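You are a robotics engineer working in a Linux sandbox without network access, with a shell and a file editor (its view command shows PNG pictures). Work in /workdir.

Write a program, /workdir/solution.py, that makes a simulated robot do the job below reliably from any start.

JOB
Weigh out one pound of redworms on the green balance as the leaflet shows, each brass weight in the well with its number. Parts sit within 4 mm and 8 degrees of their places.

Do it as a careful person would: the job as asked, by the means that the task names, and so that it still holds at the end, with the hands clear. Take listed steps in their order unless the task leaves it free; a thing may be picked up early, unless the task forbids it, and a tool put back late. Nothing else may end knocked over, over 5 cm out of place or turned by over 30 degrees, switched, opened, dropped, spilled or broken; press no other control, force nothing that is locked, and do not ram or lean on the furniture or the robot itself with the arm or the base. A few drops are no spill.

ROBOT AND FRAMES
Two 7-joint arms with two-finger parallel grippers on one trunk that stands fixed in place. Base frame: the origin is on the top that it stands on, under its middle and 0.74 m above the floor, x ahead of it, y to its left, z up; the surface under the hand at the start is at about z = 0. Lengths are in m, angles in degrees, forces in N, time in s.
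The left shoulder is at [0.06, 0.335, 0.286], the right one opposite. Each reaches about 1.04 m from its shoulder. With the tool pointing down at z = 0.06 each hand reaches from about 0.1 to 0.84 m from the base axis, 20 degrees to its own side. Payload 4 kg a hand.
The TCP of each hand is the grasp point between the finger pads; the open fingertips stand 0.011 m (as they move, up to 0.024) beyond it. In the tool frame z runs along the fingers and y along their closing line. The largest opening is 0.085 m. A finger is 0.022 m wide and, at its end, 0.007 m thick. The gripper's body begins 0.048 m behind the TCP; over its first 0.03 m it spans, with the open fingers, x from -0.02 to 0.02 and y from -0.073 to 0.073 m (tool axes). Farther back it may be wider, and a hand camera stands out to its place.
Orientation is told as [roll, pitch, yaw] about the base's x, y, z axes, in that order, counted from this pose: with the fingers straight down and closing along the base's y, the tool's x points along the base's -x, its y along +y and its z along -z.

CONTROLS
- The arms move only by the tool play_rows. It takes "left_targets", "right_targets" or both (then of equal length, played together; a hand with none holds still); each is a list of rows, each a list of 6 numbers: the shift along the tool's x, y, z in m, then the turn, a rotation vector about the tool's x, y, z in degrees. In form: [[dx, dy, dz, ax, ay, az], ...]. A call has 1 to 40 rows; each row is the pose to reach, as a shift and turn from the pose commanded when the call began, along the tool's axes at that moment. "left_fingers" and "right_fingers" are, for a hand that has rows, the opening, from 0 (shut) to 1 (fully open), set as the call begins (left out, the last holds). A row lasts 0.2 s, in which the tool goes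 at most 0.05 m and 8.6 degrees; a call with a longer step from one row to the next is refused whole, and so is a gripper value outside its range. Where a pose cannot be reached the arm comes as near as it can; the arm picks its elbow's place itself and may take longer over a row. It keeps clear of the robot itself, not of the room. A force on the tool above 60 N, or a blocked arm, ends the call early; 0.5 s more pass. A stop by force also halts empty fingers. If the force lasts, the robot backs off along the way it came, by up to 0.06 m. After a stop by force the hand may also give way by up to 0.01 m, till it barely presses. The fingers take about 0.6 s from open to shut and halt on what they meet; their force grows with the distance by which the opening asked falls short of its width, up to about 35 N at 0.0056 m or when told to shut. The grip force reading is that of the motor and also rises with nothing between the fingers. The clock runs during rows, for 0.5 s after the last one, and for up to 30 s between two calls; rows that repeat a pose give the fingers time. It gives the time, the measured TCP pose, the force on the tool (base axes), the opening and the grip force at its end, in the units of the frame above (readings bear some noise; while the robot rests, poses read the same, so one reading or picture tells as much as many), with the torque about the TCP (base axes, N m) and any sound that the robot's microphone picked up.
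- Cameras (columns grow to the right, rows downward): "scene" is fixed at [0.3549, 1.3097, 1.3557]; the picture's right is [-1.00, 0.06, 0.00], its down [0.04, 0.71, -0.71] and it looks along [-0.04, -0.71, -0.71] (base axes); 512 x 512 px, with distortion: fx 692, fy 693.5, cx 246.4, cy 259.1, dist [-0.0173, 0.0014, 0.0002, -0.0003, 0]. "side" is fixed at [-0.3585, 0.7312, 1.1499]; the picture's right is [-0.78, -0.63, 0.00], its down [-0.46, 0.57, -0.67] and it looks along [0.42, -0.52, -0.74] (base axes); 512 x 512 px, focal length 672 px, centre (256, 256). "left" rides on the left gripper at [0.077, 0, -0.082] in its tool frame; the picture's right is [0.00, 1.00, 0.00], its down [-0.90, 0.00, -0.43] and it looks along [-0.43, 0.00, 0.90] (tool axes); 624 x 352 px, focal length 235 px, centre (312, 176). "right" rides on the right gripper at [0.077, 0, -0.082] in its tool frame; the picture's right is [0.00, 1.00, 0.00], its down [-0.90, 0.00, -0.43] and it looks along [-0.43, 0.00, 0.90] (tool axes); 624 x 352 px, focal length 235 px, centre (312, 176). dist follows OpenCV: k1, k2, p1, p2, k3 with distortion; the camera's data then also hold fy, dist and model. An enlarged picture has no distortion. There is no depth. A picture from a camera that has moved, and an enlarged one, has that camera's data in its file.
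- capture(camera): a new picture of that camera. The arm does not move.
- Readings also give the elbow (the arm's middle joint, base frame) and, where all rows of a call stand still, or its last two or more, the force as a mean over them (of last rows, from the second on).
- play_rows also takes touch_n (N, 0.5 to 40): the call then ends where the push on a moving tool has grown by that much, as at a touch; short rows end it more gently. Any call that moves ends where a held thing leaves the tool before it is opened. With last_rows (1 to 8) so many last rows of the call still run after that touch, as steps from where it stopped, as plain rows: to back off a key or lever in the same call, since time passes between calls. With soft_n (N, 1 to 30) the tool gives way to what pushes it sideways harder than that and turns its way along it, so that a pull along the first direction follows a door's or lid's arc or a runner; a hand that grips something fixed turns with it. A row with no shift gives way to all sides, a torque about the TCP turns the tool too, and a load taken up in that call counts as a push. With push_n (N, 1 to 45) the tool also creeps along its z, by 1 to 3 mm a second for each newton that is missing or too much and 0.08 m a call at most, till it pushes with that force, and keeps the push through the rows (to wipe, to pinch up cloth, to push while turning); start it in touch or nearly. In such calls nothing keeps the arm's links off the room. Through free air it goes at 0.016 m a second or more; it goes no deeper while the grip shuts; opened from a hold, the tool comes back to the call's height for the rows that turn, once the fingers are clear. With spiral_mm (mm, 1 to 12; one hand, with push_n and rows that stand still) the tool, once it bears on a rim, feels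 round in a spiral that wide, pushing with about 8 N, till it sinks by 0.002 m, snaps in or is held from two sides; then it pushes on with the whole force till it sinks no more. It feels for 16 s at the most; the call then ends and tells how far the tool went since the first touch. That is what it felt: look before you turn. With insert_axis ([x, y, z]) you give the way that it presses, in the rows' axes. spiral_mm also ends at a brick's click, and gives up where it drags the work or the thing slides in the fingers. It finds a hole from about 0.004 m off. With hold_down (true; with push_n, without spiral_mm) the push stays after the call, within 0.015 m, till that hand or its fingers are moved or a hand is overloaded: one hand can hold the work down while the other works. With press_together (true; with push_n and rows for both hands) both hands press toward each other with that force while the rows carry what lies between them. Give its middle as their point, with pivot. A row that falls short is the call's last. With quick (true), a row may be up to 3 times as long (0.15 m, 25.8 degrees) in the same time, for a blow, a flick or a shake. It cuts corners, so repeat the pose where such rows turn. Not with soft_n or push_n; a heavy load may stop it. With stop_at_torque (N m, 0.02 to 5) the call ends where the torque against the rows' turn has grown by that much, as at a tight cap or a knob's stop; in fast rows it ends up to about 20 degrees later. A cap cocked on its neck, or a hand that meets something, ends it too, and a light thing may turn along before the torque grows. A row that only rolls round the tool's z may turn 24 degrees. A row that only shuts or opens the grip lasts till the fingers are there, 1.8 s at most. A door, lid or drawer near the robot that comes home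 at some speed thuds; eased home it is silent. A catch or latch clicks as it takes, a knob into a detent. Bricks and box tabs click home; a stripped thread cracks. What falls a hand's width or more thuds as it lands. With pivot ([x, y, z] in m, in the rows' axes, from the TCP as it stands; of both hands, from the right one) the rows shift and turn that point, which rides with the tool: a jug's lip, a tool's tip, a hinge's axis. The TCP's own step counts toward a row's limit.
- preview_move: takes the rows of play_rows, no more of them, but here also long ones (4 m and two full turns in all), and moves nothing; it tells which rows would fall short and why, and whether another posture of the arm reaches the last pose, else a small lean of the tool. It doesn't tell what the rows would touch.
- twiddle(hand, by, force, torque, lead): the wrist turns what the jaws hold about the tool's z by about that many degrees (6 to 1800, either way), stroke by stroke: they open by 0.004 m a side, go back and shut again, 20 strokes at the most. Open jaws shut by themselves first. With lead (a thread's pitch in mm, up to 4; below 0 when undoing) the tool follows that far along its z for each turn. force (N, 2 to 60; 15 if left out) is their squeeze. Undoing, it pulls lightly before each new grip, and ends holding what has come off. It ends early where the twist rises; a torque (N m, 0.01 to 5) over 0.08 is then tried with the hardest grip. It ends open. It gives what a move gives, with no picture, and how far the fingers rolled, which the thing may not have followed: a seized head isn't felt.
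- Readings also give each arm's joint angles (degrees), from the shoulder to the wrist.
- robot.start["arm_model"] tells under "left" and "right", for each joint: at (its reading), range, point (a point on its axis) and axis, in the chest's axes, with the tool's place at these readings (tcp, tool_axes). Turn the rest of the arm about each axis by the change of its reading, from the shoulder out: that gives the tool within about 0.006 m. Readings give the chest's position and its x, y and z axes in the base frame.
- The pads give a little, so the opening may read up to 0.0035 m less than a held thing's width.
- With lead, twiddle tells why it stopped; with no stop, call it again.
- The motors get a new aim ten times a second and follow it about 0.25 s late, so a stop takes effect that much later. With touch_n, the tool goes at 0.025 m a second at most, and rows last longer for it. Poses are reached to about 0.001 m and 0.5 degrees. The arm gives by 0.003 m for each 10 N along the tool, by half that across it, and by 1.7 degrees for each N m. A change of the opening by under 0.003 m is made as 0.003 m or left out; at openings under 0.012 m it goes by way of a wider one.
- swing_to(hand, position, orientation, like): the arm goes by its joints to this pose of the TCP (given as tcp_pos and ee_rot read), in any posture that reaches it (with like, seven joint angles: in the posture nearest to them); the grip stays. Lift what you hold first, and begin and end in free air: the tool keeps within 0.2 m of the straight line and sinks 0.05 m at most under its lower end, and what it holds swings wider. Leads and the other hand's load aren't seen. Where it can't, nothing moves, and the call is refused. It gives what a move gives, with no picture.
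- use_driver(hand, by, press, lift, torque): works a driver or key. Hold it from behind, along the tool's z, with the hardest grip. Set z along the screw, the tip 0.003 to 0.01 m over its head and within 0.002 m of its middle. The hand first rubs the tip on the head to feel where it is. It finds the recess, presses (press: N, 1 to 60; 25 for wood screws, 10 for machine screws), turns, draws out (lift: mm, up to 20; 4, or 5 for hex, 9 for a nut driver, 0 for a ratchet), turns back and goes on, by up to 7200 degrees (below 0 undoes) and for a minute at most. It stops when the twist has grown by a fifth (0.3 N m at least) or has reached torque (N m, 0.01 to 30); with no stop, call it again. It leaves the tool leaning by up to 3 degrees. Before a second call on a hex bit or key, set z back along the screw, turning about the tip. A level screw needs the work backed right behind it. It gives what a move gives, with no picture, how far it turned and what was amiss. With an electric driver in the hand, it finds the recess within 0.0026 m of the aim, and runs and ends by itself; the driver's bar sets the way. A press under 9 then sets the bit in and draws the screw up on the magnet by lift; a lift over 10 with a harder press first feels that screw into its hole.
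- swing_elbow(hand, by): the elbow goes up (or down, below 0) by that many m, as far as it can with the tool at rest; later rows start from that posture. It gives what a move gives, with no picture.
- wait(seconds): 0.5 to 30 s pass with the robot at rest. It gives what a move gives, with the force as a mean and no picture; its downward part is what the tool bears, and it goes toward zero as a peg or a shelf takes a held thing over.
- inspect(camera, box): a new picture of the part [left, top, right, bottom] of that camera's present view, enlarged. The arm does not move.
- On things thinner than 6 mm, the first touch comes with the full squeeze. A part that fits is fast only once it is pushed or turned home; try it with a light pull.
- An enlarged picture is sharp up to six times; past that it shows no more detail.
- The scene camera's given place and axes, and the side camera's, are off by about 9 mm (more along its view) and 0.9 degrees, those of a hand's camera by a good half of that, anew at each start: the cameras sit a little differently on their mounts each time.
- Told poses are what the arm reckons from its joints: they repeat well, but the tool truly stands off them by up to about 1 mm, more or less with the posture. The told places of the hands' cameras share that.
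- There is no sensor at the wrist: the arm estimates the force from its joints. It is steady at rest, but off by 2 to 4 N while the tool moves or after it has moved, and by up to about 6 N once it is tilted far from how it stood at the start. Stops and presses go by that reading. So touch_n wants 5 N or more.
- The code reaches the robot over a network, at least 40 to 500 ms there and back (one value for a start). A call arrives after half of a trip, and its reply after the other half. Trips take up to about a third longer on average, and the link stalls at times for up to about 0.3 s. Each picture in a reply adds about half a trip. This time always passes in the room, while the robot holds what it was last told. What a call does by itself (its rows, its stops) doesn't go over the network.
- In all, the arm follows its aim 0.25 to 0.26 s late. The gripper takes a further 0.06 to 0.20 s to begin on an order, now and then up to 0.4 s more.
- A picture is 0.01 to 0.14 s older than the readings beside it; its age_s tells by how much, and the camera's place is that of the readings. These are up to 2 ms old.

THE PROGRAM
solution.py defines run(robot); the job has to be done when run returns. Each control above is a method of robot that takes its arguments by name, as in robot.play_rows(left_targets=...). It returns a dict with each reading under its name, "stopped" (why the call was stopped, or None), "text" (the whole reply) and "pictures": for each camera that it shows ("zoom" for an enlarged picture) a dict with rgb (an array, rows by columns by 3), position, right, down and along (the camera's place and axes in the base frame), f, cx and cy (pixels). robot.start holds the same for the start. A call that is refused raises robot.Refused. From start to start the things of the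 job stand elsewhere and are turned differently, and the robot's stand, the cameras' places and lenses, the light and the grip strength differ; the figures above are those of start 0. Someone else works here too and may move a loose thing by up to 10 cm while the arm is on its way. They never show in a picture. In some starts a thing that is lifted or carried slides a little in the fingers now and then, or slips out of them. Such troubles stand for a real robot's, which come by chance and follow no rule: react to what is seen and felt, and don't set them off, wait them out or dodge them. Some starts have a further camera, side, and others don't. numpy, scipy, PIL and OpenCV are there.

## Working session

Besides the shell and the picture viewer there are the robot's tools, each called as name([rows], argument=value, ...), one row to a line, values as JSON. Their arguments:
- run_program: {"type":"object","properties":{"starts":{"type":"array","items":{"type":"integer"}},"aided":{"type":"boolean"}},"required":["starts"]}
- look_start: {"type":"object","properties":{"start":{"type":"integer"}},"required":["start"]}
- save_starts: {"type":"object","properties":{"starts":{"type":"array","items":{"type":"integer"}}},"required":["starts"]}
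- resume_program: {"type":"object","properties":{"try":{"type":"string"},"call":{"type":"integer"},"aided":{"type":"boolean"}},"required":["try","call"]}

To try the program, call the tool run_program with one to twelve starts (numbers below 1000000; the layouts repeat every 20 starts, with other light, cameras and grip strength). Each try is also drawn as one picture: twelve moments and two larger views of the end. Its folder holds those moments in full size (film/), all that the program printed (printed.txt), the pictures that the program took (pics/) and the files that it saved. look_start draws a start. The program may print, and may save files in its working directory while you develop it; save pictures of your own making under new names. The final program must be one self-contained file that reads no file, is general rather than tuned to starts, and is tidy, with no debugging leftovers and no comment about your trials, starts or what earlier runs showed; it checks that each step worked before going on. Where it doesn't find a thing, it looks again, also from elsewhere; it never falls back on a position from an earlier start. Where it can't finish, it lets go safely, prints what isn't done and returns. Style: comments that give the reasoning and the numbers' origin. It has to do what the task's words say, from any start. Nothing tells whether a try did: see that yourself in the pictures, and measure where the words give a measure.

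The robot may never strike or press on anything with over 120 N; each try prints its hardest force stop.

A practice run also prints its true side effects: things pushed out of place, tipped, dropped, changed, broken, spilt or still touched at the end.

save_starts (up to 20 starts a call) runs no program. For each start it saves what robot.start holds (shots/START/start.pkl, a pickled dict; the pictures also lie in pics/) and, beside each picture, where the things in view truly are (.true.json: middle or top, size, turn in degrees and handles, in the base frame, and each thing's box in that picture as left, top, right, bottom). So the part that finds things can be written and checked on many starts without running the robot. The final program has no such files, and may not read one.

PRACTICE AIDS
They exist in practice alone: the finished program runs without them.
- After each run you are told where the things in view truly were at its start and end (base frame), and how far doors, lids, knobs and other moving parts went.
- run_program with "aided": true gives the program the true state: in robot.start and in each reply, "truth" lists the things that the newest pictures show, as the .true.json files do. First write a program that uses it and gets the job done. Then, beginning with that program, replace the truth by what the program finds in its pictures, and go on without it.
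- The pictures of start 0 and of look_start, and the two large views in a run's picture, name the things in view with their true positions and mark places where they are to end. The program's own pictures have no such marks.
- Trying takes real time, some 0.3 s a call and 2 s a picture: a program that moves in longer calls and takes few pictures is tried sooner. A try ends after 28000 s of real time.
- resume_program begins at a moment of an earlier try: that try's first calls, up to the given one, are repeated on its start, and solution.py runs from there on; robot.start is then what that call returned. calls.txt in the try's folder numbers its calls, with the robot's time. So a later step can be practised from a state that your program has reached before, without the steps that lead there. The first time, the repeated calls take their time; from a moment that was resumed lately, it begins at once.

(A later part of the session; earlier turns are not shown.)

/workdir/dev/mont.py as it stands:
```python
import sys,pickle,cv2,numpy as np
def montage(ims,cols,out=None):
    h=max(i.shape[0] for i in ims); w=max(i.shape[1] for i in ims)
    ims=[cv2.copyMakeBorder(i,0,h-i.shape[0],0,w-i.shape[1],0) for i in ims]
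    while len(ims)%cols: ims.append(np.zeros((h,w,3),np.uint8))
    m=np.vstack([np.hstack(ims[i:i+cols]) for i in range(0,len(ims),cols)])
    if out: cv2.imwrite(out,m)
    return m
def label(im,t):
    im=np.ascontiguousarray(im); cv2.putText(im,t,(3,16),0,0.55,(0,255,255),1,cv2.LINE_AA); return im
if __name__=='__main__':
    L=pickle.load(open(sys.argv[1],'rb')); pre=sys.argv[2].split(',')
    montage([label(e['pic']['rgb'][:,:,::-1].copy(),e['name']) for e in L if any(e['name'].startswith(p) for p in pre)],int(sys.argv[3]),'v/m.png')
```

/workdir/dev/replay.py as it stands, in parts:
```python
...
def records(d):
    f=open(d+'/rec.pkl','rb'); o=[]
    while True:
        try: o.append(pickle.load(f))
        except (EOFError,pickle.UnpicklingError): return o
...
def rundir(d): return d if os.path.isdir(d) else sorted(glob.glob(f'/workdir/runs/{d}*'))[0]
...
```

```bash
cd /workdir && for d in runs/012_*; do echo "== $d"; grep "DROP\|SETBACK\|identify\|BAD\|PLAN.*None\|still held\|Traceback\|REFUSED" $d/diag.txt | awk '/DROP|SETBACK/{f=1} f' | grep -v "SETBACK.*_go" | cut -c1-200 | head -24; done
```

```text
== runs/012_start20
[160  485.5s] SETBACK the fingers did not close on the 2 oz weight as they should ['2 oz weight'] @ ['carry_out', 'take']
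[173  527.2s] identify 0.82 2 oz weig at(393.1,250.5,23.9) tilt 0.1 yaw -0.0 views [171, 173] | err(0.1,-0.5,-0.1) true tilt 0 yaw 22.0
[193  586.4s] identify 0.84 2 oz weig at(394.0,251.0,24.0) tilt 0.2 yaw -0.0 views [191, 193] | err(0.0,0.0,-0.0) true tilt 0 yaw 24.0
[202  609.5s] DROP 2 oz weig at(428.9,22.0,183.6) tilt 0.3 yaw -24.6
[219  675.3s] identify 0.84 2 oz weig at(506.6,6.2,10.0) tilt 99.8 yaw -119.2 views [216, 219] | err(0.6,1.2,-0.0) true tilt 100 yaw -79.0
[244  760.6s] identify 0.81 2 oz weig at(465.3,242.9,23.5) tilt 0.1 yaw 0.0 views [242, 244] | err(0.3,-0.1,-0.5) true tilt 0 yaw -57.0
[253  792.0s] DROP 2 oz weig at(471.3,212.5,178.4) tilt 1.5 yaw -6.2
[267  826.8s] identify 0.88 2 oz weig at(470.9,181.6,10.0) tilt 100.1 yaw 82.9 views [265, 267] | err(-0.1,-0.4,0.0) true tilt 100 yaw 115.0
[274  871.6s] SETBACK the 8 oz weight slipped out of the fingers ['8 oz weight'] @ ['carry_out', 'take', 'move', 'read']
[287  908.0s] identify 0.78 8 oz weig at(213.2,86.6,18.2) tilt 119.0 yaw 67.4 views [285, 287] | err(0.2,-0.4,1.2) true tilt 119 yaw -156.0
== runs/012_start21
[155  485.1s] DROP 2 oz weig at(496.0,249.6,167.2) tilt 0.7 yaw -15.1
[169  529.0s] identify 0.77 2 oz weig at(496.3,248.7,23.6) tilt 0.3 yaw -0.0 views [167, 169] | err(0.3,-0.3,-0.4) true tilt 0 yaw 149.0
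[178  552.6s] DROP 2 oz weig at(495.1,248.8,157.4) tilt 0.6 yaw -0.0
[192  588.4s] identify 0.77 2 oz weig at(495.7,249.4,23.6) tilt 0.4 yaw -0.0 views [190, 192] | err(-0.3,-0.6,-0.4) true tilt 0 yaw 143.0
[201  614.9s] DROP 2 oz weig at(431.6,70.8,179.4) tilt 0.1 yaw -26.5
[216  655.2s] identify 0.72 2 oz weig at(438.9,129.1,9.5) tilt 99.5 yaw 80.1 views [214, 216] | err(-0.1,0.1,-0.5) true tilt 100 yaw -168.0
[296  957.6s] DROP 2 oz weig at(472.1,308.3,157.6) tilt 99.9 yaw -74.8
== runs/012_start22
[152  507.3s] SETBACK the fingers did not close on the 2 oz weight as they should ['2 oz weight'] @ ['carry_out', 'take']
[165  549.1s] identify 0.81 2 oz weig at(516.7,278.6,23.2) tilt 0.2 yaw -0.0 views [163, 165] | err(-1.3,-0.4,-0.8) true tilt 0 yaw 119.0
[174  573.3s] DROP 2 oz weig at(510.4,260.3,161.4) tilt 0.8 yaw -5.2
[189  619.3s] identify 0.78 2 oz weig at(509.3,260.0,23.0) tilt 0.3 yaw 0.0 views [187, 189] | err(-1.7,0.0,-1.0) true tilt 0 yaw 99.0
[198  645.0s] DROP 2 oz weig at(381.5,83.8,179.9) tilt 0.2 yaw -25.1
[212  702.1s] identify 0.77 2 oz weig at(460.7,106.5,9.7) tilt 100.3 yaw -120.1 views [210, 212] | err(-1.3,0.5,-0.3) true tilt 100 yaw -49.0
== runs/012_start24
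[196  642.0s] DROP 4 oz weig at(356.5,274.7,178.4) tilt 1.2 yaw -8.5
[211  699.9s] identify 0.77 4 oz weig at(356.4,274.8,115.6) tilt 0.2 yaw -0.0 views [209, 211] | err(-0.6,0.8,0.6) true tilt 0 yaw 143.0
[219  725.8s] DROP 4 oz weig at(372.2,251.5,196.8) tilt 0.2 yaw -5.4
[283  946.3s] DROP 2 oz weig at(306.3,619.6,156.2) tilt 100.1 yaw 88.2
[297  994.5s] identify 0.81 2 oz weig at(267.1,499.4,23.8) tilt 0.3 yaw -0.0 views [295, 297] | err(-0.9,1.4,-0.2) true tilt 0 yaw -84.0
[303 1012.7s] identify 0.08 2 oz weig at(233.9,101.3,44.7) tilt 150.6 yaw -140.0 views [301, 303] | err(-149.1,-157.7,-59.3) true tilt 0 yaw -59.0
[305 1024.6s] identify 0.04 2 oz weig at(278.4,100.7,39.1) tilt 22.3 yaw 51.5 views [301, 303, 305] | err(-104.6,-158.3,-64.9) true tilt 0 yaw -59.0
== runs/012_start25
[166  540.5s] DROP 2 oz weig at(529.3,407.9,172.6) tilt 0.2 yaw -17.2
[180  575.3s] identify 0.87 2 oz weig at(530.0,360.0,9.7) tilt 100.1 yaw 97.3 views [178, 180] | err(0.0,0.0,-0.3) true tilt 100 yaw -61.0
[212  670.2s] DROP 4 oz weig at(364.1,225.1,186.1) tilt 0.0 yaw -78.3
[227  728.6s] identify 0.80 4 oz weig at(366.4,224.7,114.9) tilt 0.2 yaw 0.0 views [225, 227] | err(0.4,-0.3,-0.1) true tilt 0 yaw 56.0
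[255  800.7s] SETBACK the fingers did not close on the 2 oz weight as they should ['2 oz weight'] @ ['carry_out', 'take']
[270  839.3s] identify 0.79 2 oz weig at(17.0,432.4,14.8) tilt 0.4 yaw 0.0 views [268, 270] | err(1.0,0.4,-0.2) true tilt 0 yaw -35.0
[364 1208.1s] DROP cup of re at(457.6,233.2,208.6) tilt 0.0 yaw 48.8
[378 1269.8s] identify 0.51 cup of re at(405.2,369.0,23.6) tilt 106.6 yaw -63.2 views [376, 378] | err(0.2,1.0,-2.4) true tilt 87 yaw 17.0
[380 1283.9s] identify 0.84 cup of re at(405.6,367.5,23.4) tilt 86.9 yaw -69.3 views [376, 378, 380] | err(0.6,-0.5,-2.6) true tilt 87 yaw 17.0
[391 1333.1s] DROP cup of re at(428.2,199.6,204.8) tilt 2.2 yaw 33.5
[406 1401.0s] identify 0.81 cup of re at(466.2,128.2,30.6) tilt 179.1 yaw 0.0 views [404, 406] | err(1.2,0.2,-1.4) true tilt 180 yaw 67.0
[776 2692.5s] SETBACK the hand was stopped short of the cup of redworms ['cup of redworms'] @ ['carry_out', 'take', 'approach']
[789 2732.4s] identify 0.50 cup of re at(440.9,-156.1,32.5) tilt 10.0 yaw 102.8 views [787, 789] | err(-2.1,-0.1,-8.5) true tilt 180 yaw -174.0
[791 2741.4s] identify 0.33 cup of re at(443.9,-157.5,37.9) tilt 2.2 yaw -0.0 views [787, 789, 791] | err(0.9,-1.5,-3.1) true tilt 180 yaw -174.0
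[819 2837.4s] identify 0.32 cup of re at(461.7,-160.9,69.9) tilt 124.4 yaw -22.5 views [817, 819] | err(18.7,-4.9,28.9) true tilt 180 yaw -174.0
[821 2847.3s] identify 0.30 cup of re at(458.7,-151.8,67.1) tilt 128.1 yaw 0.2 views [817, 819, 821] | err(15.7,4.2,26.1) true tilt 180 yaw -174.0
[825 2860.8s] identify 0.30 cup of re at(452.2,-161.6,93.9) tilt 164.8 yaw -20.3 views [823, 825] | err(9.2,-5.6,52.9) true tilt 180 yaw -174.0
[827 2869.3s] identify 0.29 cup of re at(427.9,-167.6,90.6) tilt 149.4 yaw -140.1 views [823, 825, 827] | err(-15.1,-11.6,49.6) true tilt 180 yaw -174.0
[853 2944.5s] identify 0.34 cup of re at(462.2,-160.9,67.9) tilt 119.9 yaw -22.4 views [851, 853] | err(19.2,-4.9,26.9) true tilt 180 yaw -174.0
[855 2954.4s] identify 0.42 cup of re at(442.1,-155.4,34.2) tilt 6.7 yaw -0.1 views [851, 853, 855] | err(-0.9,0.6,-6.8) true tilt 180 yaw -174.0
[859 2967.9s] identify 0.30 cup of re at(423.9,-130.6,114.8) tilt 148.4 yaw 100.0 views [857, 859] | err(-19.1,25.4,73.8) true tilt 180 yaw -174.0
[861 2976.7s] identify 0.27 cup of re at(455.8,-147.9,93.4) tilt 157.9 yaw 20.2 views [857, 859, 861] | err(12.8,8.1,52.4) true tilt 180 yaw -174.0
[861 2976.7s] PLAN (0s) None
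[861 2976.7s] SETBACK nothing that is due can be found and taken [] @ ['make_room']
== runs/012_start28
[155  504.6s] DROP 2 oz weig at(493.4,247.5,162.2) tilt 0.8 yaw -3.2
[169  542.9s] identify 0.81 2 oz weig at(483.7,239.8,24.3) tilt 0.3 yaw 0.0 views [167, 169] | err(-0.3,-0.2,0.3) true tilt 0 yaw -38.0
[222  647.4s] DROP 2 oz weig at(326.9,133.1,174.6) tilt 1.4 yaw -32.0
[237  685.5s] identify 0.83 2 oz weig at(424.2,145.4,10.4) tilt 100.3 yaw 20.3 views [235, 237] | err(0.2,-0.6,0.4) true tilt 100 yaw 67.0
== runs/012_start29
[150  559.0s] DROP black wei at(336.9,20.9,188.3) tilt 0.1 yaw -135.8
[164  620.7s] identify 0.88 black wei at(333.6,17.4,103.6) tilt 0.1 yaw -136.6 views [162, 164] | err(-0.4,-0.6,-0.4) true tilt 0 yaw -137.0
[224  771.4s] DROP 8 oz weig at(352.8,103.4,188.9) tilt 0.2 yaw -10.4
[240  820.0s] identify 0.76 8 oz weig at(349.2,109.6,17.8) tilt 89.8 yaw 39.5 views [237, 240] | err(0.2,-0.4,-0.2) true tilt 90 yaw 130.0
[249  872.1s] DROP 4 oz weig at(330.4,380.6,175.1) tilt 0.7 yaw -26.8
[264  919.1s] identify 0.80 4 oz weig at(330.4,380.4,26.8) tilt 0.7 yaw -0.0 views [262, 264] | err(-0.6,0.4,-0.2) true tilt 0 yaw 80.0
== runs/012_start30
[186  581.7s] DROP 4 oz weig at(304.6,66.1,185.4) tilt 0.1 yaw -101.8
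[200  640.3s] identify 0.74 4 oz weig at(341.9,220.4,14.1) tilt 90.3 yaw 159.5 views [198, 200] | err(-0.1,-0.6,0.1) true tilt 91 yaw 114.0
[210  694.2s] DROP 2 oz weig at(321.0,-14.7,195.9) tilt 0.1 yaw 41.8
[232  772.4s] identify 0.77 2 oz weig at(314.4,-4.0,102.4) tilt 75.1 yaw 126.2 views [230, 232] | err(0.4,0.0,-0.6) true tilt 75 yaw 25.0
[316 1162.4s] DROP 2 oz weig at(522.2,404.8,156.4) tilt 100.3 yaw 6.4
[330 1208.6s] identify 0.79 2 oz weig at(480.5,298.5,18.8) tilt 100.4 yaw 98.8 views [328, 330] | err(-0.5,-0.5,-0.2) true tilt 100 yaw 179.0
[376 1358.7s] DROP 2 oz weig at(444.2,241.5,183.7) tilt 1.0 yaw -72.7
[392 1405.5s] identify 0.76 2 oz weig at(518.5,136.3,9.2) tilt 100.2 yaw 97.6 views [389, 392] | err(-0.5,-0.7,-0.8) true tilt 100 yaw -22.0
[395 1428.3s] PLAN (9s) None
[402 1456.1s] SETBACK the 2 oz weight had to be pushed, and may have rolled on ['2 oz weight'] @ ['make_room']
[415 1487.0s] identify 0.78 2 oz weig at(513.0,181.1,9.2) tilt 100.5 yaw 99.5 views [412, 415] | err(0.0,-0.9,-0.8) true tilt 100 yaw -11.0
== runs/012_start33
[146  471.7s] SETBACK the 2 oz weight slipped out of the fingers ['2 oz weight'] @ ['carry_out', 'take', 'move', 'read']
[158  509.2s] identify 0.84 2 oz weig at(339.9,464.9,23.9) tilt 0.3 yaw 0.0 views [156, 158] | err(-1.1,-1.1,-0.1) true tilt 0 yaw -91.0
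[233  692.2s] DROP 4 oz weig at(321.8,165.0,178.1) tilt 4.1 yaw 31.9
[247  727.9s] identify 0.80 4 oz weig at(482.8,91.5,14.1) tilt 90.9 yaw 19.8 views [245, 247] | err(-0.2,0.5,0.1) true tilt 90 yaw -70.0
== runs/012_start35
[158  534.8s] DROP 2 oz weig at(491.9,245.2,162.1) tilt 1.0 yaw -3.7
[172  574.8s] identify 0.75 2 oz weig at(491.7,245.6,22.7) tilt 0.4 yaw 0.0 views [170, 172] | err(-1.3,0.6,-1.3) true tilt 0 yaw 45.0
[251  784.8s] DROP 4 oz weig at(339.2,75.5,300.7) tilt 0.2 yaw -44.1
[266  839.9s] identify 0.77 4 oz weig at(376.6,99.9,18.8) tilt 0.5 yaw -0.0 views [264, 266] | err(-0.4,0.9,0.8) true tilt 0 yaw 137.0
[276  877.6s] DROP 4 oz weig at(369.1,81.3,171.4) tilt 0.7 yaw -9.3
== runs/012_start37
[195  582.8s] DROP 8 oz weig at(279.0,207.5,184.3) tilt 0.6 yaw 59.2
[213  632.2s] identify 0.73 8 oz weig at(270.3,216.8,19.0) tilt 90.0 yaw 23.0 views [209, 213] | err(0.3,-1.2,1.0) true tilt 90 yaw -165.0
[222  687.9s] SETBACK the 8 oz weight slipped out of the fingers ['8 oz weight'] @ ['carry_out', 'take', 'move', 'read']
[236  721.4s] identify 0.84 8 oz weig at(289.2,249.3,18.5) tilt 90.1 yaw -52.3 views [234, 236] | err(0.2,0.3,0.5) true tilt 90 yaw 71.0
[247  807.7s] DROP 8 oz weig at(317.4,294.3,157.8) tilt 90.9 yaw -165.2
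== runs/012_start38
[170  526.8s] DROP 2 oz weig at(416.1,223.7,160.4) tilt 1.1 yaw -1.6
[184  570.2s] identify 0.82 2 oz weig at(415.7,221.9,24.6) tilt 0.3 yaw -0.0 views [182, 184] | err(0.7,-1.1,0.6) true tilt 0 yaw 148.0
[190  586.5s] SETBACK the fingers did not close on the 2 oz weight as they should ['2 oz weight'] @ ['carry_out', 'take']
[203  627.8s] identify 0.78 2 oz weig at(482.0,169.0,24.2) tilt 0.4 yaw 0.0 views [201, 203] | err(1.0,-1.0,0.2) true tilt 0 yaw 149.0
[233  694.8s] DROP 2 oz weig at(288.4,149.7,163.5) tilt 1.2 yaw -11.7
[248  738.7s] identify 0.81 2 oz weig at(289.5,148.3,24.1) tilt 0.2 yaw 0.0 views [246, 248] | err(0.5,-0.7,0.1) true tilt 0 yaw 120.0
[279  808.0s] DROP 4 oz weig at(255.6,52.9,185.8) tilt 0.1 yaw -68.0
[294  848.6s] identify 0.78 4 oz weig at(373.7,78.9,14.6) tilt 91.0 yaw 33.9 views [292, 294] | err(0.7,-1.1,0.6) true tilt 91 yaw 103.0
```

```bash
cd /workdir && awk '/\[21[1-9]/{f=1} f' runs/012_start24/diag.txt | grep -v "   rows" | cut -c1-200 | head -60; echo; awk '/\[213/{f=1} /\[236/{exit} f' runs/012_start37/diag.txt | cut -c1-200; cat dev/pics.py dev/show.py
```

```text
[211  699.9s] identify 0.77 4 oz weig at(356.4,274.8,115.6) tilt 0.2 yaw -0.0 views [209, 211] | err(-0.6,0.8,0.6) true tilt 0 yaw 143.0
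[211  699.9s] PLAN (1s) left 4 oz weig at(356.5,274.8,115.6) tilt 0.0 yaw -0.0 cost 0.37 hold lean 0 z 50 w 16 open 30 final True goal(397.9,197.9,89.1)
[213  709.6s] refit ok  0.80 4 oz weig at(356.7,274.4,115.4) tilt 0.2 yaw 0.0 moved(0.2,-0.4,-0.2) 0.2deg views [213] | err(-0.3,0.4,0.4) true tilt 0 yaw 143.0
[218  722.1s] gauge 0.75 4 oz weig at(356.5,275.3,200.6) tilt 0.3 yaw 0.0 slid (0.0,0.4,-0.1) [-0.1  0.2 -0. ] lag (1.1,1.0,0.6)  | err(-0.5,1.3,0.6) true tilt 0 yaw 143.0
[219  725.8s] DROP 4 oz weig at(372.2,251.5,196.8) tilt 0.2 yaw -5.4
[221  730.1s] SETBACK the 4 oz weight slipped out of the fingers ['4 oz weight'] @ ['carry_out', 'put', '_go', 'set_fingers', 'read']
[273  914.0s] PLAN (7s) left 2 oz weig at(222.6,664.3,10.2) tilt 100.3 yaw 93.8 cost 7.95 hold lean 90 z 10 w 22 open 36 final False goal(413.6,433.0,21.7)
[276  927.2s] refit ok  0.81 2 oz weig at(222.8,663.7,10.2) tilt 98.3 yaw 93.9 moved(0.2,-0.6,-0.0) 2.0deg views [276] | err(-0.2,0.7,0.2) true tilt 100 yaw 22.0
[281  941.5s] gauge 0.81 2 oz weig at(222.5,674.2,94.6) tilt 100.1 yaw 97.4 slid (0.2,0.5,-0.3) [-0.6 -1.4 -1.4] lag (-0.5,0.9,0.2)  | err(-0.5,0.2,0.6) true tilt 100 yaw 23.0
[283  946.3s] DROP 2 oz weig at(306.3,619.6,156.2) tilt 100.1 yaw 88.2
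[285  950.3s] SETBACK the 2 oz weight slipped out of the fingers ['2 oz weight'] @ ['carry_out', 'put', '_go', 'set_fingers', 'read']
[297  994.5s] identify 0.81 2 oz weig at(267.1,499.4,23.8) tilt 0.3 yaw -0.0 views [295, 297] | err(-0.9,1.4,-0.2) true tilt 0 yaw -84.0
[303 1012.7s] identify 0.08 2 oz weig at(233.9,101.3,44.7) tilt 150.6 yaw -140.0 views [301, 303] | err(-149.1,-157.7,-59.3) true tilt 0 yaw -59.0
[305 1024.6s] identify 0.04 2 oz weig at(278.4,100.7,39.1) tilt 22.3 yaw 51.5 views [301, 303, 305] | err(-104.6,-158.3,-64.9) true tilt 0 yaw -59.0

[213  632.2s] identify 0.73 8 oz weig at(270.3,216.8,19.0) tilt 90.0 yaw 23.0 views [209, 213] | err(0.3,-1.2,1.0) true tilt 90 yaw -165.0
[213  632.2s] PLAN (36s) left 8 oz weig at(270.3,216.8,17.7) tilt 90.0 yaw -68.7 cost 6.12 hold lean 75 z 47 w 16 open 30 final False goal(400.0,524.0,9.0)
[218  678.6s] refit ok  0.83 8 oz weig at(271.3,217.2,19.6) tilt 91.3 yaw 130.3 moved(1.0,0.4,1.9) 1.3deg views [218] | err(1.3,-0.8,1.6) true tilt 90 yaw -165.0
[219  681.2s]    rows left 5 {'left_fingers': 0.351} tcp (275.8,265.3,102.0) F [0.4, -1.1, -0.8] w 0.0299 g 0.2
[220  684.5s]    rows left 6 {'touch_n': 7} tcp (265.7,242.0,38.4) F [-0.8, -0.7, -1.6] w 0.0299 g 0.0
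[221  686.5s]    rows left 5 {'left_fingers': 0.0} tcp (265.2,242.3,38.4) F [-1.8, -0.9, -2.0] w 0.0155 g 40.5
[222  687.9s] STOPPED play_rows stopped in row 5 (left hand): the held thing left the tool; the commanded pose is now the measured one
[222  687.9s]    rows left 11 {} tcp (267.8,248.6,69.6) F [-0.2, -2.3, -1.7] w 0.0 g 31.0
[222  687.9s] SETBACK the 8 oz weight slipped out of the fingers ['8 oz weight'] @ ['carry_out', 'take', 'move', 'read']
[223  690.8s]    rows left 7 {} tcp (274.1,266.4,115.7) F [0.0, -2.5, -2.3] w 0.0 g 30.8
[224  693.0s]    rows left 5 {'left_fingers': 1.0} tcp (274.2,266.3,115.9) F [0.2, -2.1, -2.5] w 0.0853 g 0.0
# pics.py RUN cols n1 n2 ...: montage of the pictures of those calls
import sys; sys.path.insert(0,'/workdir/dev')
from replay import *
L=records(rundir(sys.argv[1])); ims=[]
for n in map(int,sys.argv[3:]):
    p=list(L[n][2]['pictures'].values())[0]; ims.append(label(p['rgb'][:,:,::-1].copy(),str(n)))
montage(ims,int(sys.argv[2]),'/workdir/v/m.png')
# show.py RUN cols n...: the fits made at those call numbers, drawn on their pictures (green: fit, magenta: expected)
import sys; sys.path.insert(0,'/workdir/dev')
from state import *
def loadfits(run):
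    d=rundir(run); L=records(d); F=pickle.load(open(d+'/fits.pkl','rb')); cams={h:Camera(L[0],h) for h in HANDS}
    for h,(e,c) in F['cams'].items(): cams[h].error,cams[h].cast=e,c
    shapes={s.name:s for s in WANTED}
    def view(v):
        w=View(cams[v['hand']],list(L[v['n']][2]['pictures'].values())[0],v['width']); w.error=inv(w.pose)@v['pose']; w.n=v['n']; w.truth=L[v['n']][2].get('truth'); return w
    return [(n,views,shapes[name],pose,pre) for n,views,name,pose,pre in F['fits']],view,F
if __name__=='__main__':
    fits,view,F=loadfits(sys.argv[1]); ims=[]
    for n,views,shape,pose,pre in fits:
        if str(n) in sys.argv[3:]:
            for v in views: ims.append(draw(globals(),view(v),[Thing(shape,pose)],f"{n}:{v['n']} {shape.name[:8]}",float(os.environ.get('Z',1))))
    montage(ims,int(sys.argv[2]),'/workdir/v/m.png')
```

```bash
cd /workdir && cat > /tmp/t.py <<'EOF'
import sys; sys.path.insert(0,'/workdir/dev')
from replay import *
L=records(rundir(sys.argv[1])); key=sys.argv[2]
for n in range(int(sys.argv[3]),min(len(L),int(sys.argv[4]))):
    r=L[n][2]
    if isinstance(r,dict) and r.get('pictures'):
        p=list(r['pictures'].values())[0]
        print(n,L[n][0],np.round(p['position'],2),round(p['f']),[(t['centre'],t.get('tilt'),t.get('box')) for t in r.get('truth',[]) if t['name'].startswith(key)])
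EOF
python3 /tmp/t.py 012_start24 four 215 306;  python3 /tmp/t.py 012_start24 green 215 230
```

```text
218 inspect [0.41 0.22 0.31] 719 [([0.357, 0.274, 0.2], 0, None)]
225 capture [0.22 0.23 0.28] 235 [([0.313, 0.222, 0.069], 26, None)]
228 capture [0.4  0.45 0.25] 235 [([0.313, 0.222, 0.069], 26, None)]
230 capture [0.23 0.32 0.28] 235 [([0.313, 0.222, 0.069], 26, None)]
232 capture [0.3  0.32 0.4 ] 235 [([0.313, 0.222, 0.069], 26, None)]
235 capture [ 0.35 -0.06  0.41] 235 [([0.313, 0.222, 0.069], 26, None)]
237 capture [0.42 0.07 0.4 ] 235 [([0.313, 0.222, 0.069], 26, None)]
239 capture [0.41 0.35 0.4 ] 235 [([0.313, 0.222, 0.069], 26, None)]
241 capture [0.38 0.52 0.41] 235 [([0.313, 0.222, 0.069], 26, None)]
245 capture [ 0.3  -0.32  0.4 ] 235 [([0.313, 0.222, 0.069], 26, None)]
248 capture [0.35 0.06 0.41] 235 [([0.313, 0.222, 0.069], 26, None)]
250 capture [ 0.42 -0.07  0.4 ] 235 [([0.313, 0.222, 0.069], 26, None)]
252 capture [ 0.41 -0.35  0.4 ] 235 [([0.313, 0.222, 0.069], 26, None)]
255 capture [0.29 0.3  0.4 ] 235 [([0.313, 0.222, 0.069], 26, None)]
257 capture [0.38 0.01 0.41] 235 [([0.313, 0.222, 0.069], 26, None)]
259 capture [0.41 0.18 0.4 ] 235 [([0.313, 0.222, 0.069], 26, None)]
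261 capture [0.36 0.46 0.4 ] 235 [([0.313, 0.222, 0.069], 26, None)]
263 capture [0.37 0.62 0.41] 235 [([0.313, 0.222, 0.069], 26, None)]
266 capture [ 0.29 -0.21  0.4 ] 235 [([0.313, 0.222, 0.069], 26, None)]
268 capture [0.38 0.08 0.41] 235 [([0.313, 0.222, 0.069], 26, None)]
270 capture [ 0.41 -0.09  0.4 ] 235 [([0.313, 0.222, 0.069], 26, None)]
272 capture [ 0.36 -0.37  0.4 ] 235 [([0.313, 0.222, 0.069], 26, None)]
276 inspect [0.22 0.77 0.17] 1047 [([0.313, 0.222, 0.069], 26, None)]
281 inspect [0.22 0.76 0.18] 695 [([0.313, 0.222, 0.069], 26, None)]
289 capture [0.23 0.76 0.27] 235 [([0.313, 0.222, 0.069], 26, None)]
291 capture [0.46 0.66 0.27] 235 [([0.313, 0.222, 0.069], 26, None)]
293 capture [0.28 0.54 0.3 ] 235 [([0.313, 0.222, 0.069], 26, None)]
295 inspect [0.36 0.59 0.21] 780 [([0.313, 0.222, 0.069], 26, None)]
297 inspect [0.33 0.39 0.21] 773 [([0.313, 0.222, 0.069], 26, None)]
301 inspect [0.15 0.02 0.21] 773 [([0.313, 0.222, 0.069], 26, None)]
303 inspect [ 0.34 -0.01  0.21] 780 [([0.313, 0.222, 0.069], 26, None)]
305 inspect [0.32 0.18 0.21] 773 [([0.313, 0.222, 0.069], 26, None)]
218 inspect [0.41 0.22 0.31] 719 [([0.339, 0.215, 0.069], 0, None)]
225 capture [0.22 0.23 0.28] 235 [([0.339, 0.215, 0.069], 0, None)]
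228 capture [0.4  0.45 0.25] 235 [([0.339, 0.215, 0.069], 0, None)]
```

```bash
cd /workdir && python3 dev/pics.py 012_start24 2 225 228 230 232 239 255
```

```text
(no output)
```

View /workdir/v/m.png

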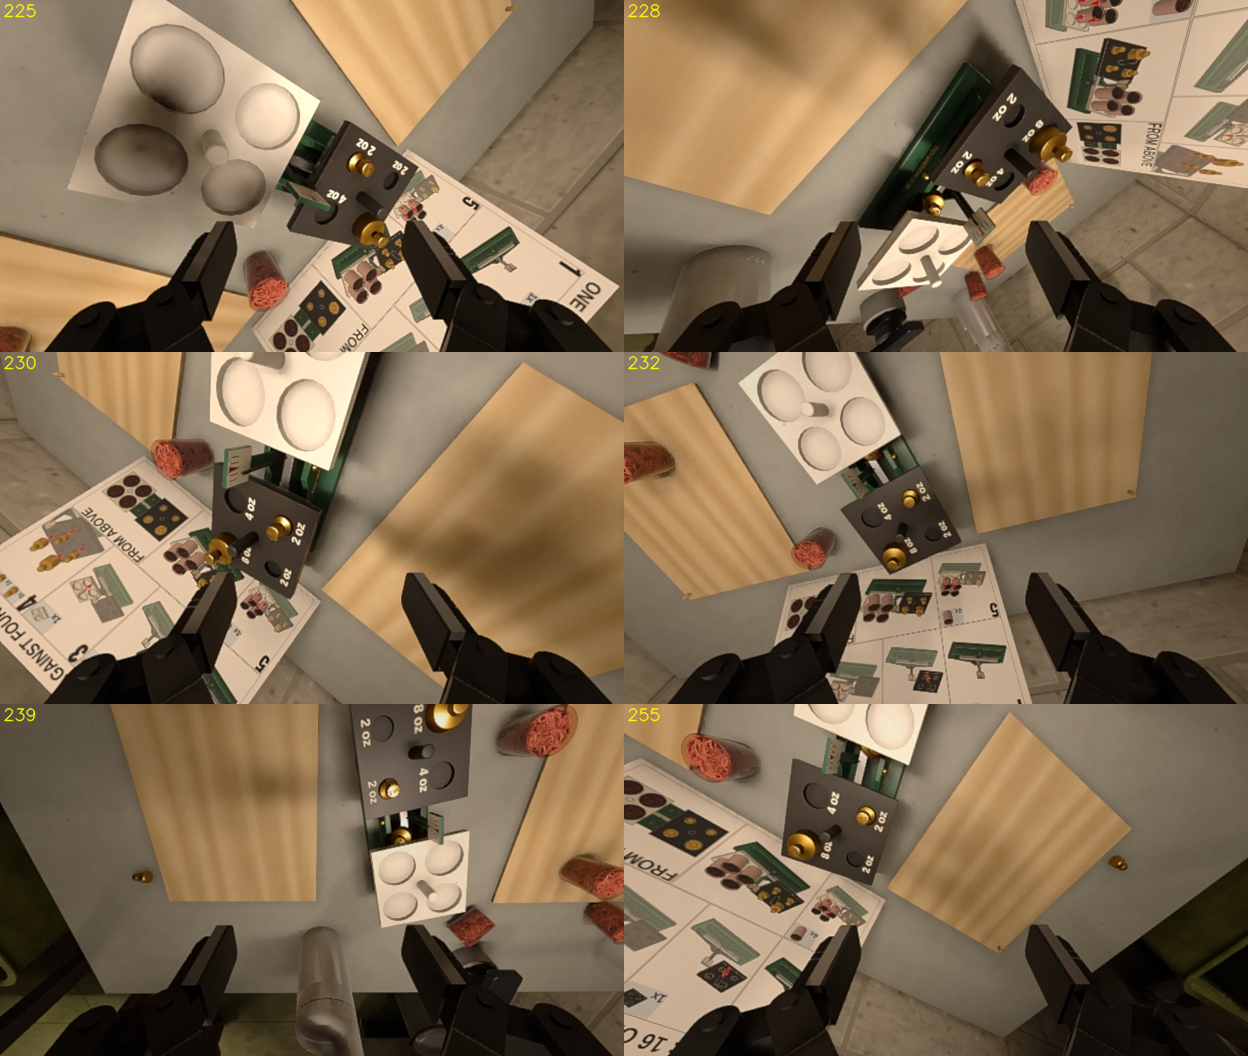

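```bash
cd /workdir && OMP_NUM_THREADS=1 python3 dev/show.py 012_start25 3 406 791 819 855; grep -n "identify" runs/012_start25/diag.txt | tail -12 | cut -c1-180; grep "refit\|gauge" runs/012_start25/diag.txt | awk '/\[40[7-9]|\[41/{f=1} f' | head -24 | cut -c1-190
```

```text
480:[791 2741.4s] identify 0.33 cup of re at(443.9,-157.5,37.9) tilt 2.2 yaw -0.0 views [787, 789, 791] | err(0.9,-1.5,-3.1) true tilt 180 yaw -174.0
481:[819 2837.4s] identify 0.32 cup of re at(461.7,-160.9,69.9) tilt 124.4 yaw -22.5 views [817, 819] | err(18.7,-4.9,28.9) true tilt 180 yaw -174.0
482:[821 2847.3s] identify 0.30 cup of re at(458.7,-151.8,67.1) tilt 128.1 yaw 0.2 views [817, 819, 821] | err(15.7,4.2,26.1) true tilt 180 yaw -174.0
483:[825 2860.8s] identify 0.30 cup of re at(452.2,-161.6,93.9) tilt 164.8 yaw -20.3 views [823, 825] | err(9.2,-5.6,52.9) true tilt 180 yaw -174.0
484:[827 2869.3s] identify 0.29 cup of re at(427.9,-167.6,90.6) tilt 149.4 yaw -140.1 views [823, 825, 827] | err(-15.1,-11.6,49.6) true tilt 180 yaw -174.0
485:[853 2944.5s] identify 0.34 cup of re at(462.2,-160.9,67.9) tilt 119.9 yaw -22.4 views [851, 853] | err(19.2,-4.9,26.9) true tilt 180 yaw -174.0
486:[855 2954.4s] identify 0.42 cup of re at(442.1,-155.4,34.2) tilt 6.7 yaw -0.1 views [851, 853, 855] | err(-0.9,0.6,-6.8) true tilt 180 yaw -174.0
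487:[859 2967.9s] identify 0.30 cup of re at(423.9,-130.6,114.8) tilt 148.4 yaw 100.0 views [857, 859] | err(-19.1,25.4,73.8) true tilt 180 yaw -174.0
488:[861 2976.7s] identify 0.27 cup of re at(455.8,-147.9,93.4) tilt 157.9 yaw 20.2 views [857, 859, 861] | err(12.8,8.1,52.4) true tilt 180 yaw -174.0
491:[885 3048.7s] identify 0.91 cup of re at(443.1,-154.9,40.8) tilt 179.5 yaw -0.0 views [883, 885] | err(0.1,1.1,-0.2) true tilt 180 yaw -174.0
685:[1201 4093.2s] identify 0.52 cup of re at(481.6,-168.9,33.9) tilt 7.8 yaw -0.0 views [1199, 1201] | err(-1.4,2.1,-7.1) true tilt 180 yaw 98.0
686:[1204 4109.3s] identify 0.93 cup of re at(482.3,-169.8,40.0) tilt 179.0 yaw -0.0 views [1199, 1201, 1204] | err(-0.7,1.2,-1.0) true tilt 180 yaw 98.0
[411 1440.0s] refit ok  0.89 cup of re at(121.8,-63.4,34.0) tilt 0.1 yaw -0.0 moved(0.6,-0.4,0.4) 0.1deg views [411] | err(-0.2,0.6,2.0) true tilt 0 yaw 169.0
[416 1452.0s] gauge 0.77 cup of re at(138.5,-59.2,115.7) tilt 0.6 yaw -0.8 slid (-0.6,0.6,0.7) [-0.1 -0.1  0.8] lag (1.4,2.0,-0.4)  | err(-0.5,1.8,1.7) true tilt 1 yaw 169.0
[420 1461.4s] gauge 0.79 cup of re at(450.5,246.6,209.2) tilt 0.2 yaw -82.4 slid (-0.1,0.3,0.2) [-0.1  0.1 -0.1] lag (1.7,0.2,-0.8)  | err(-1.5,1.6,1.2) true tilt 0 yaw 87.0
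[421 1461.4s] refit ok  0.92 white cup at(492.7,227.3,110.9) tilt 0.1 yaw -67.4 moved(-0.3,-0.1,-0.2) 0.4deg views [421] | err(-1.3,1.3,0.9) true tilt 0 yaw -67.0
[423 1466.6s] gauge 0.80 cup of re at(450.6,244.3,144.0) tilt 0.1 yaw -82.4 slid (-0.2,0.1,0.3) [-0.1 -0.1  0.1] lag (1.9,0.0,-0.1)  | err(-1.4,1.3,2.0) true tilt 0 yaw 87.0
[424 1466.6s] refit ok  0.87 white cup at(493.0,227.3,111.2) tilt 0.1 yaw -67.4 moved(0.3,-0.0,0.3) 0.0deg views [424] | err(-1.0,1.3,1.2) true tilt 0 yaw -67.0
[426 1470.6s] gauge 0.86 cup of re at(451.5,245.0,125.9) tilt 0.2 yaw -82.0 slid (-0.5,0.2,0.5) [ 0.1 -0.1 -0.4] lag (2.6,0.8,2.6)  | err(-1.5,2.0,0.9) true tilt 0 yaw 87.0
[431 1479.9s] refit ok  0.92 white cup at(492.9,227.3,111.1) tilt 0.0 yaw -67.5 moved(-0.1,0.0,-0.1) 0.2deg views [431] | err(-2.1,1.3,1.1) true tilt 0 yaw -67.0
[432 1479.9s] refit ok  0.86 cup of re at(452.0,242.4,129.5) tilt 0.2 yaw -82.7 moved(0.9,-1.9,-0.1) 0.2deg views [432] | err(-1.0,0.4,2.5) true tilt 0 yaw 87.0
[436 1515.1s] refit ok  0.92 cup of re at(270.0,-204.0,42.9) tilt 0.2 yaw 0.1 moved(0.2,-0.1,0.3) 0.2deg views [436] | err(0.0,1.0,1.9) true tilt 0 yaw 100.0
[441 1528.1s] gauge 0.78 cup of re at(284.5,-195.9,124.6) tilt 0.7 yaw -0.7 slid (-0.6,0.2,1.1) [ 0.6 -0.1  0.7] lag (1.1,1.8,-0.3)  | err(-1.5,1.1,1.6) true tilt 1 yaw 100.0
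[445 1541.4s] gauge 0.77 cup of re at(475.8,186.5,209.5) tilt 0.1 yaw -127.6 slid (-0.1,0.1,0.3) [-0.1 -0.1  0.1] lag (1.1,0.4,-0.2)  | err(-0.2,1.5,1.5) true tilt 0 yaw -27.0
[446 1541.4s] refit ok  0.88 white cup at(493.1,227.5,110.9) tilt 0.1 yaw -67.5 moved(0.2,0.2,-0.2) 0.1deg views [446] | err(-1.9,1.5,0.9) true tilt 0 yaw -67.0
[448 1547.8s] gauge 0.75 cup of re at(475.0,185.7,143.5) tilt 0.2 yaw -127.5 slid (-0.1,0.1,0.3) [ 0.2  0.1 -0.1] lag (1.1,-0.2,0.0)  | err(-1.0,1.7,1.5) true tilt 0 yaw -27.0
[449 1547.8s] refit ok  0.92 white cup at(493.0,227.7,110.9) tilt 0.1 yaw -67.5 moved(-0.1,0.2,-0.0) 0.0deg views [449] | err(-2.0,1.7,0.9) true tilt 0 yaw -67.0
[451 1553.1s] gauge 0.72 cup of re at(476.2,186.2,124.4) tilt 0.1 yaw -127.4 slid (0.2,-0.0,-0.0) [ 0.   0.1 -0.2] lag (2.0,0.4,0.7)  | err(-0.8,2.2,1.4) true tilt 0 yaw -27.0
[456 1563.6s] refit ok  0.94 white cup at(492.9,227.9,111.0) tilt 0.1 yaw -67.5 moved(-0.1,0.2,0.1) 0.0deg views [456] | err(-2.1,1.9,1.0) true tilt 0 yaw -67.0
[457 1563.6s] refit ok  0.78 cup of re at(474.7,184.5,129.3) tilt 0.2 yaw -127.5 moved(-0.7,-1.4,-0.2) 0.2deg views [457] | err(-2.3,0.5,2.3) true tilt 0 yaw -27.0
[462 1607.2s] refit ok  0.94 cup of re at(405.9,366.0,24.4) tilt 87.0 yaw 115.6 moved(0.4,-1.6,-1.9) 0.2deg views [462] | err(0.9,-2.0,-1.6) true tilt 87 yaw 17.0
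[467 1619.6s] gauge 0.81 cup of re at(427.7,358.5,106.3) tilt 86.9 yaw 123.3 slid (0.1,0.1,-0.7) [ 0.  -0.2 -0.2] lag (0.2,-0.6,0.4)  | err(1.7,-2.5,-0.7) true tilt 86 yaw 17.0
[471 1631.1s] gauge 0.83 cup of re at(511.0,271.1,208.5) tilt 0.6 yaw 97.3 slid (0.2,0.1,-0.9) [-0.   0.5  0. ] lag (-1.3,-0.6,-0.1)  | err(1.0,1.1,1.5) true tilt 0 yaw -47.0
[472 1631.1s] refit ok  0.87 white cup at(495.3,227.1,109.9) tilt 0.1 yaw -67.5 moved(2.4,-0.7,-1.2) 0.2deg views [472] | err(0.3,1.1,-0.1) true tilt 0 yaw -67.0
[474 1636.2s] gauge 0.81 cup of re at(512.1,269.2,143.2) tilt 0.3 yaw 98.0 slid (-0.5,-0.2,-0.2) [-0.1  0.1 -0.2] lag (-0.9,-0.3,-0.1)  | err(0.1,0.2,2.2) true tilt 1 yaw -47.0
[475 1636.2s] refit ok  0.84 white cup at(495.1,227.8,110.2) tilt 0.1 yaw -67.5 moved(-0.2,0.7,0.4) 0.1deg views [475] | err(0.1,1.8,0.2) true tilt 0 yaw -67.0
```

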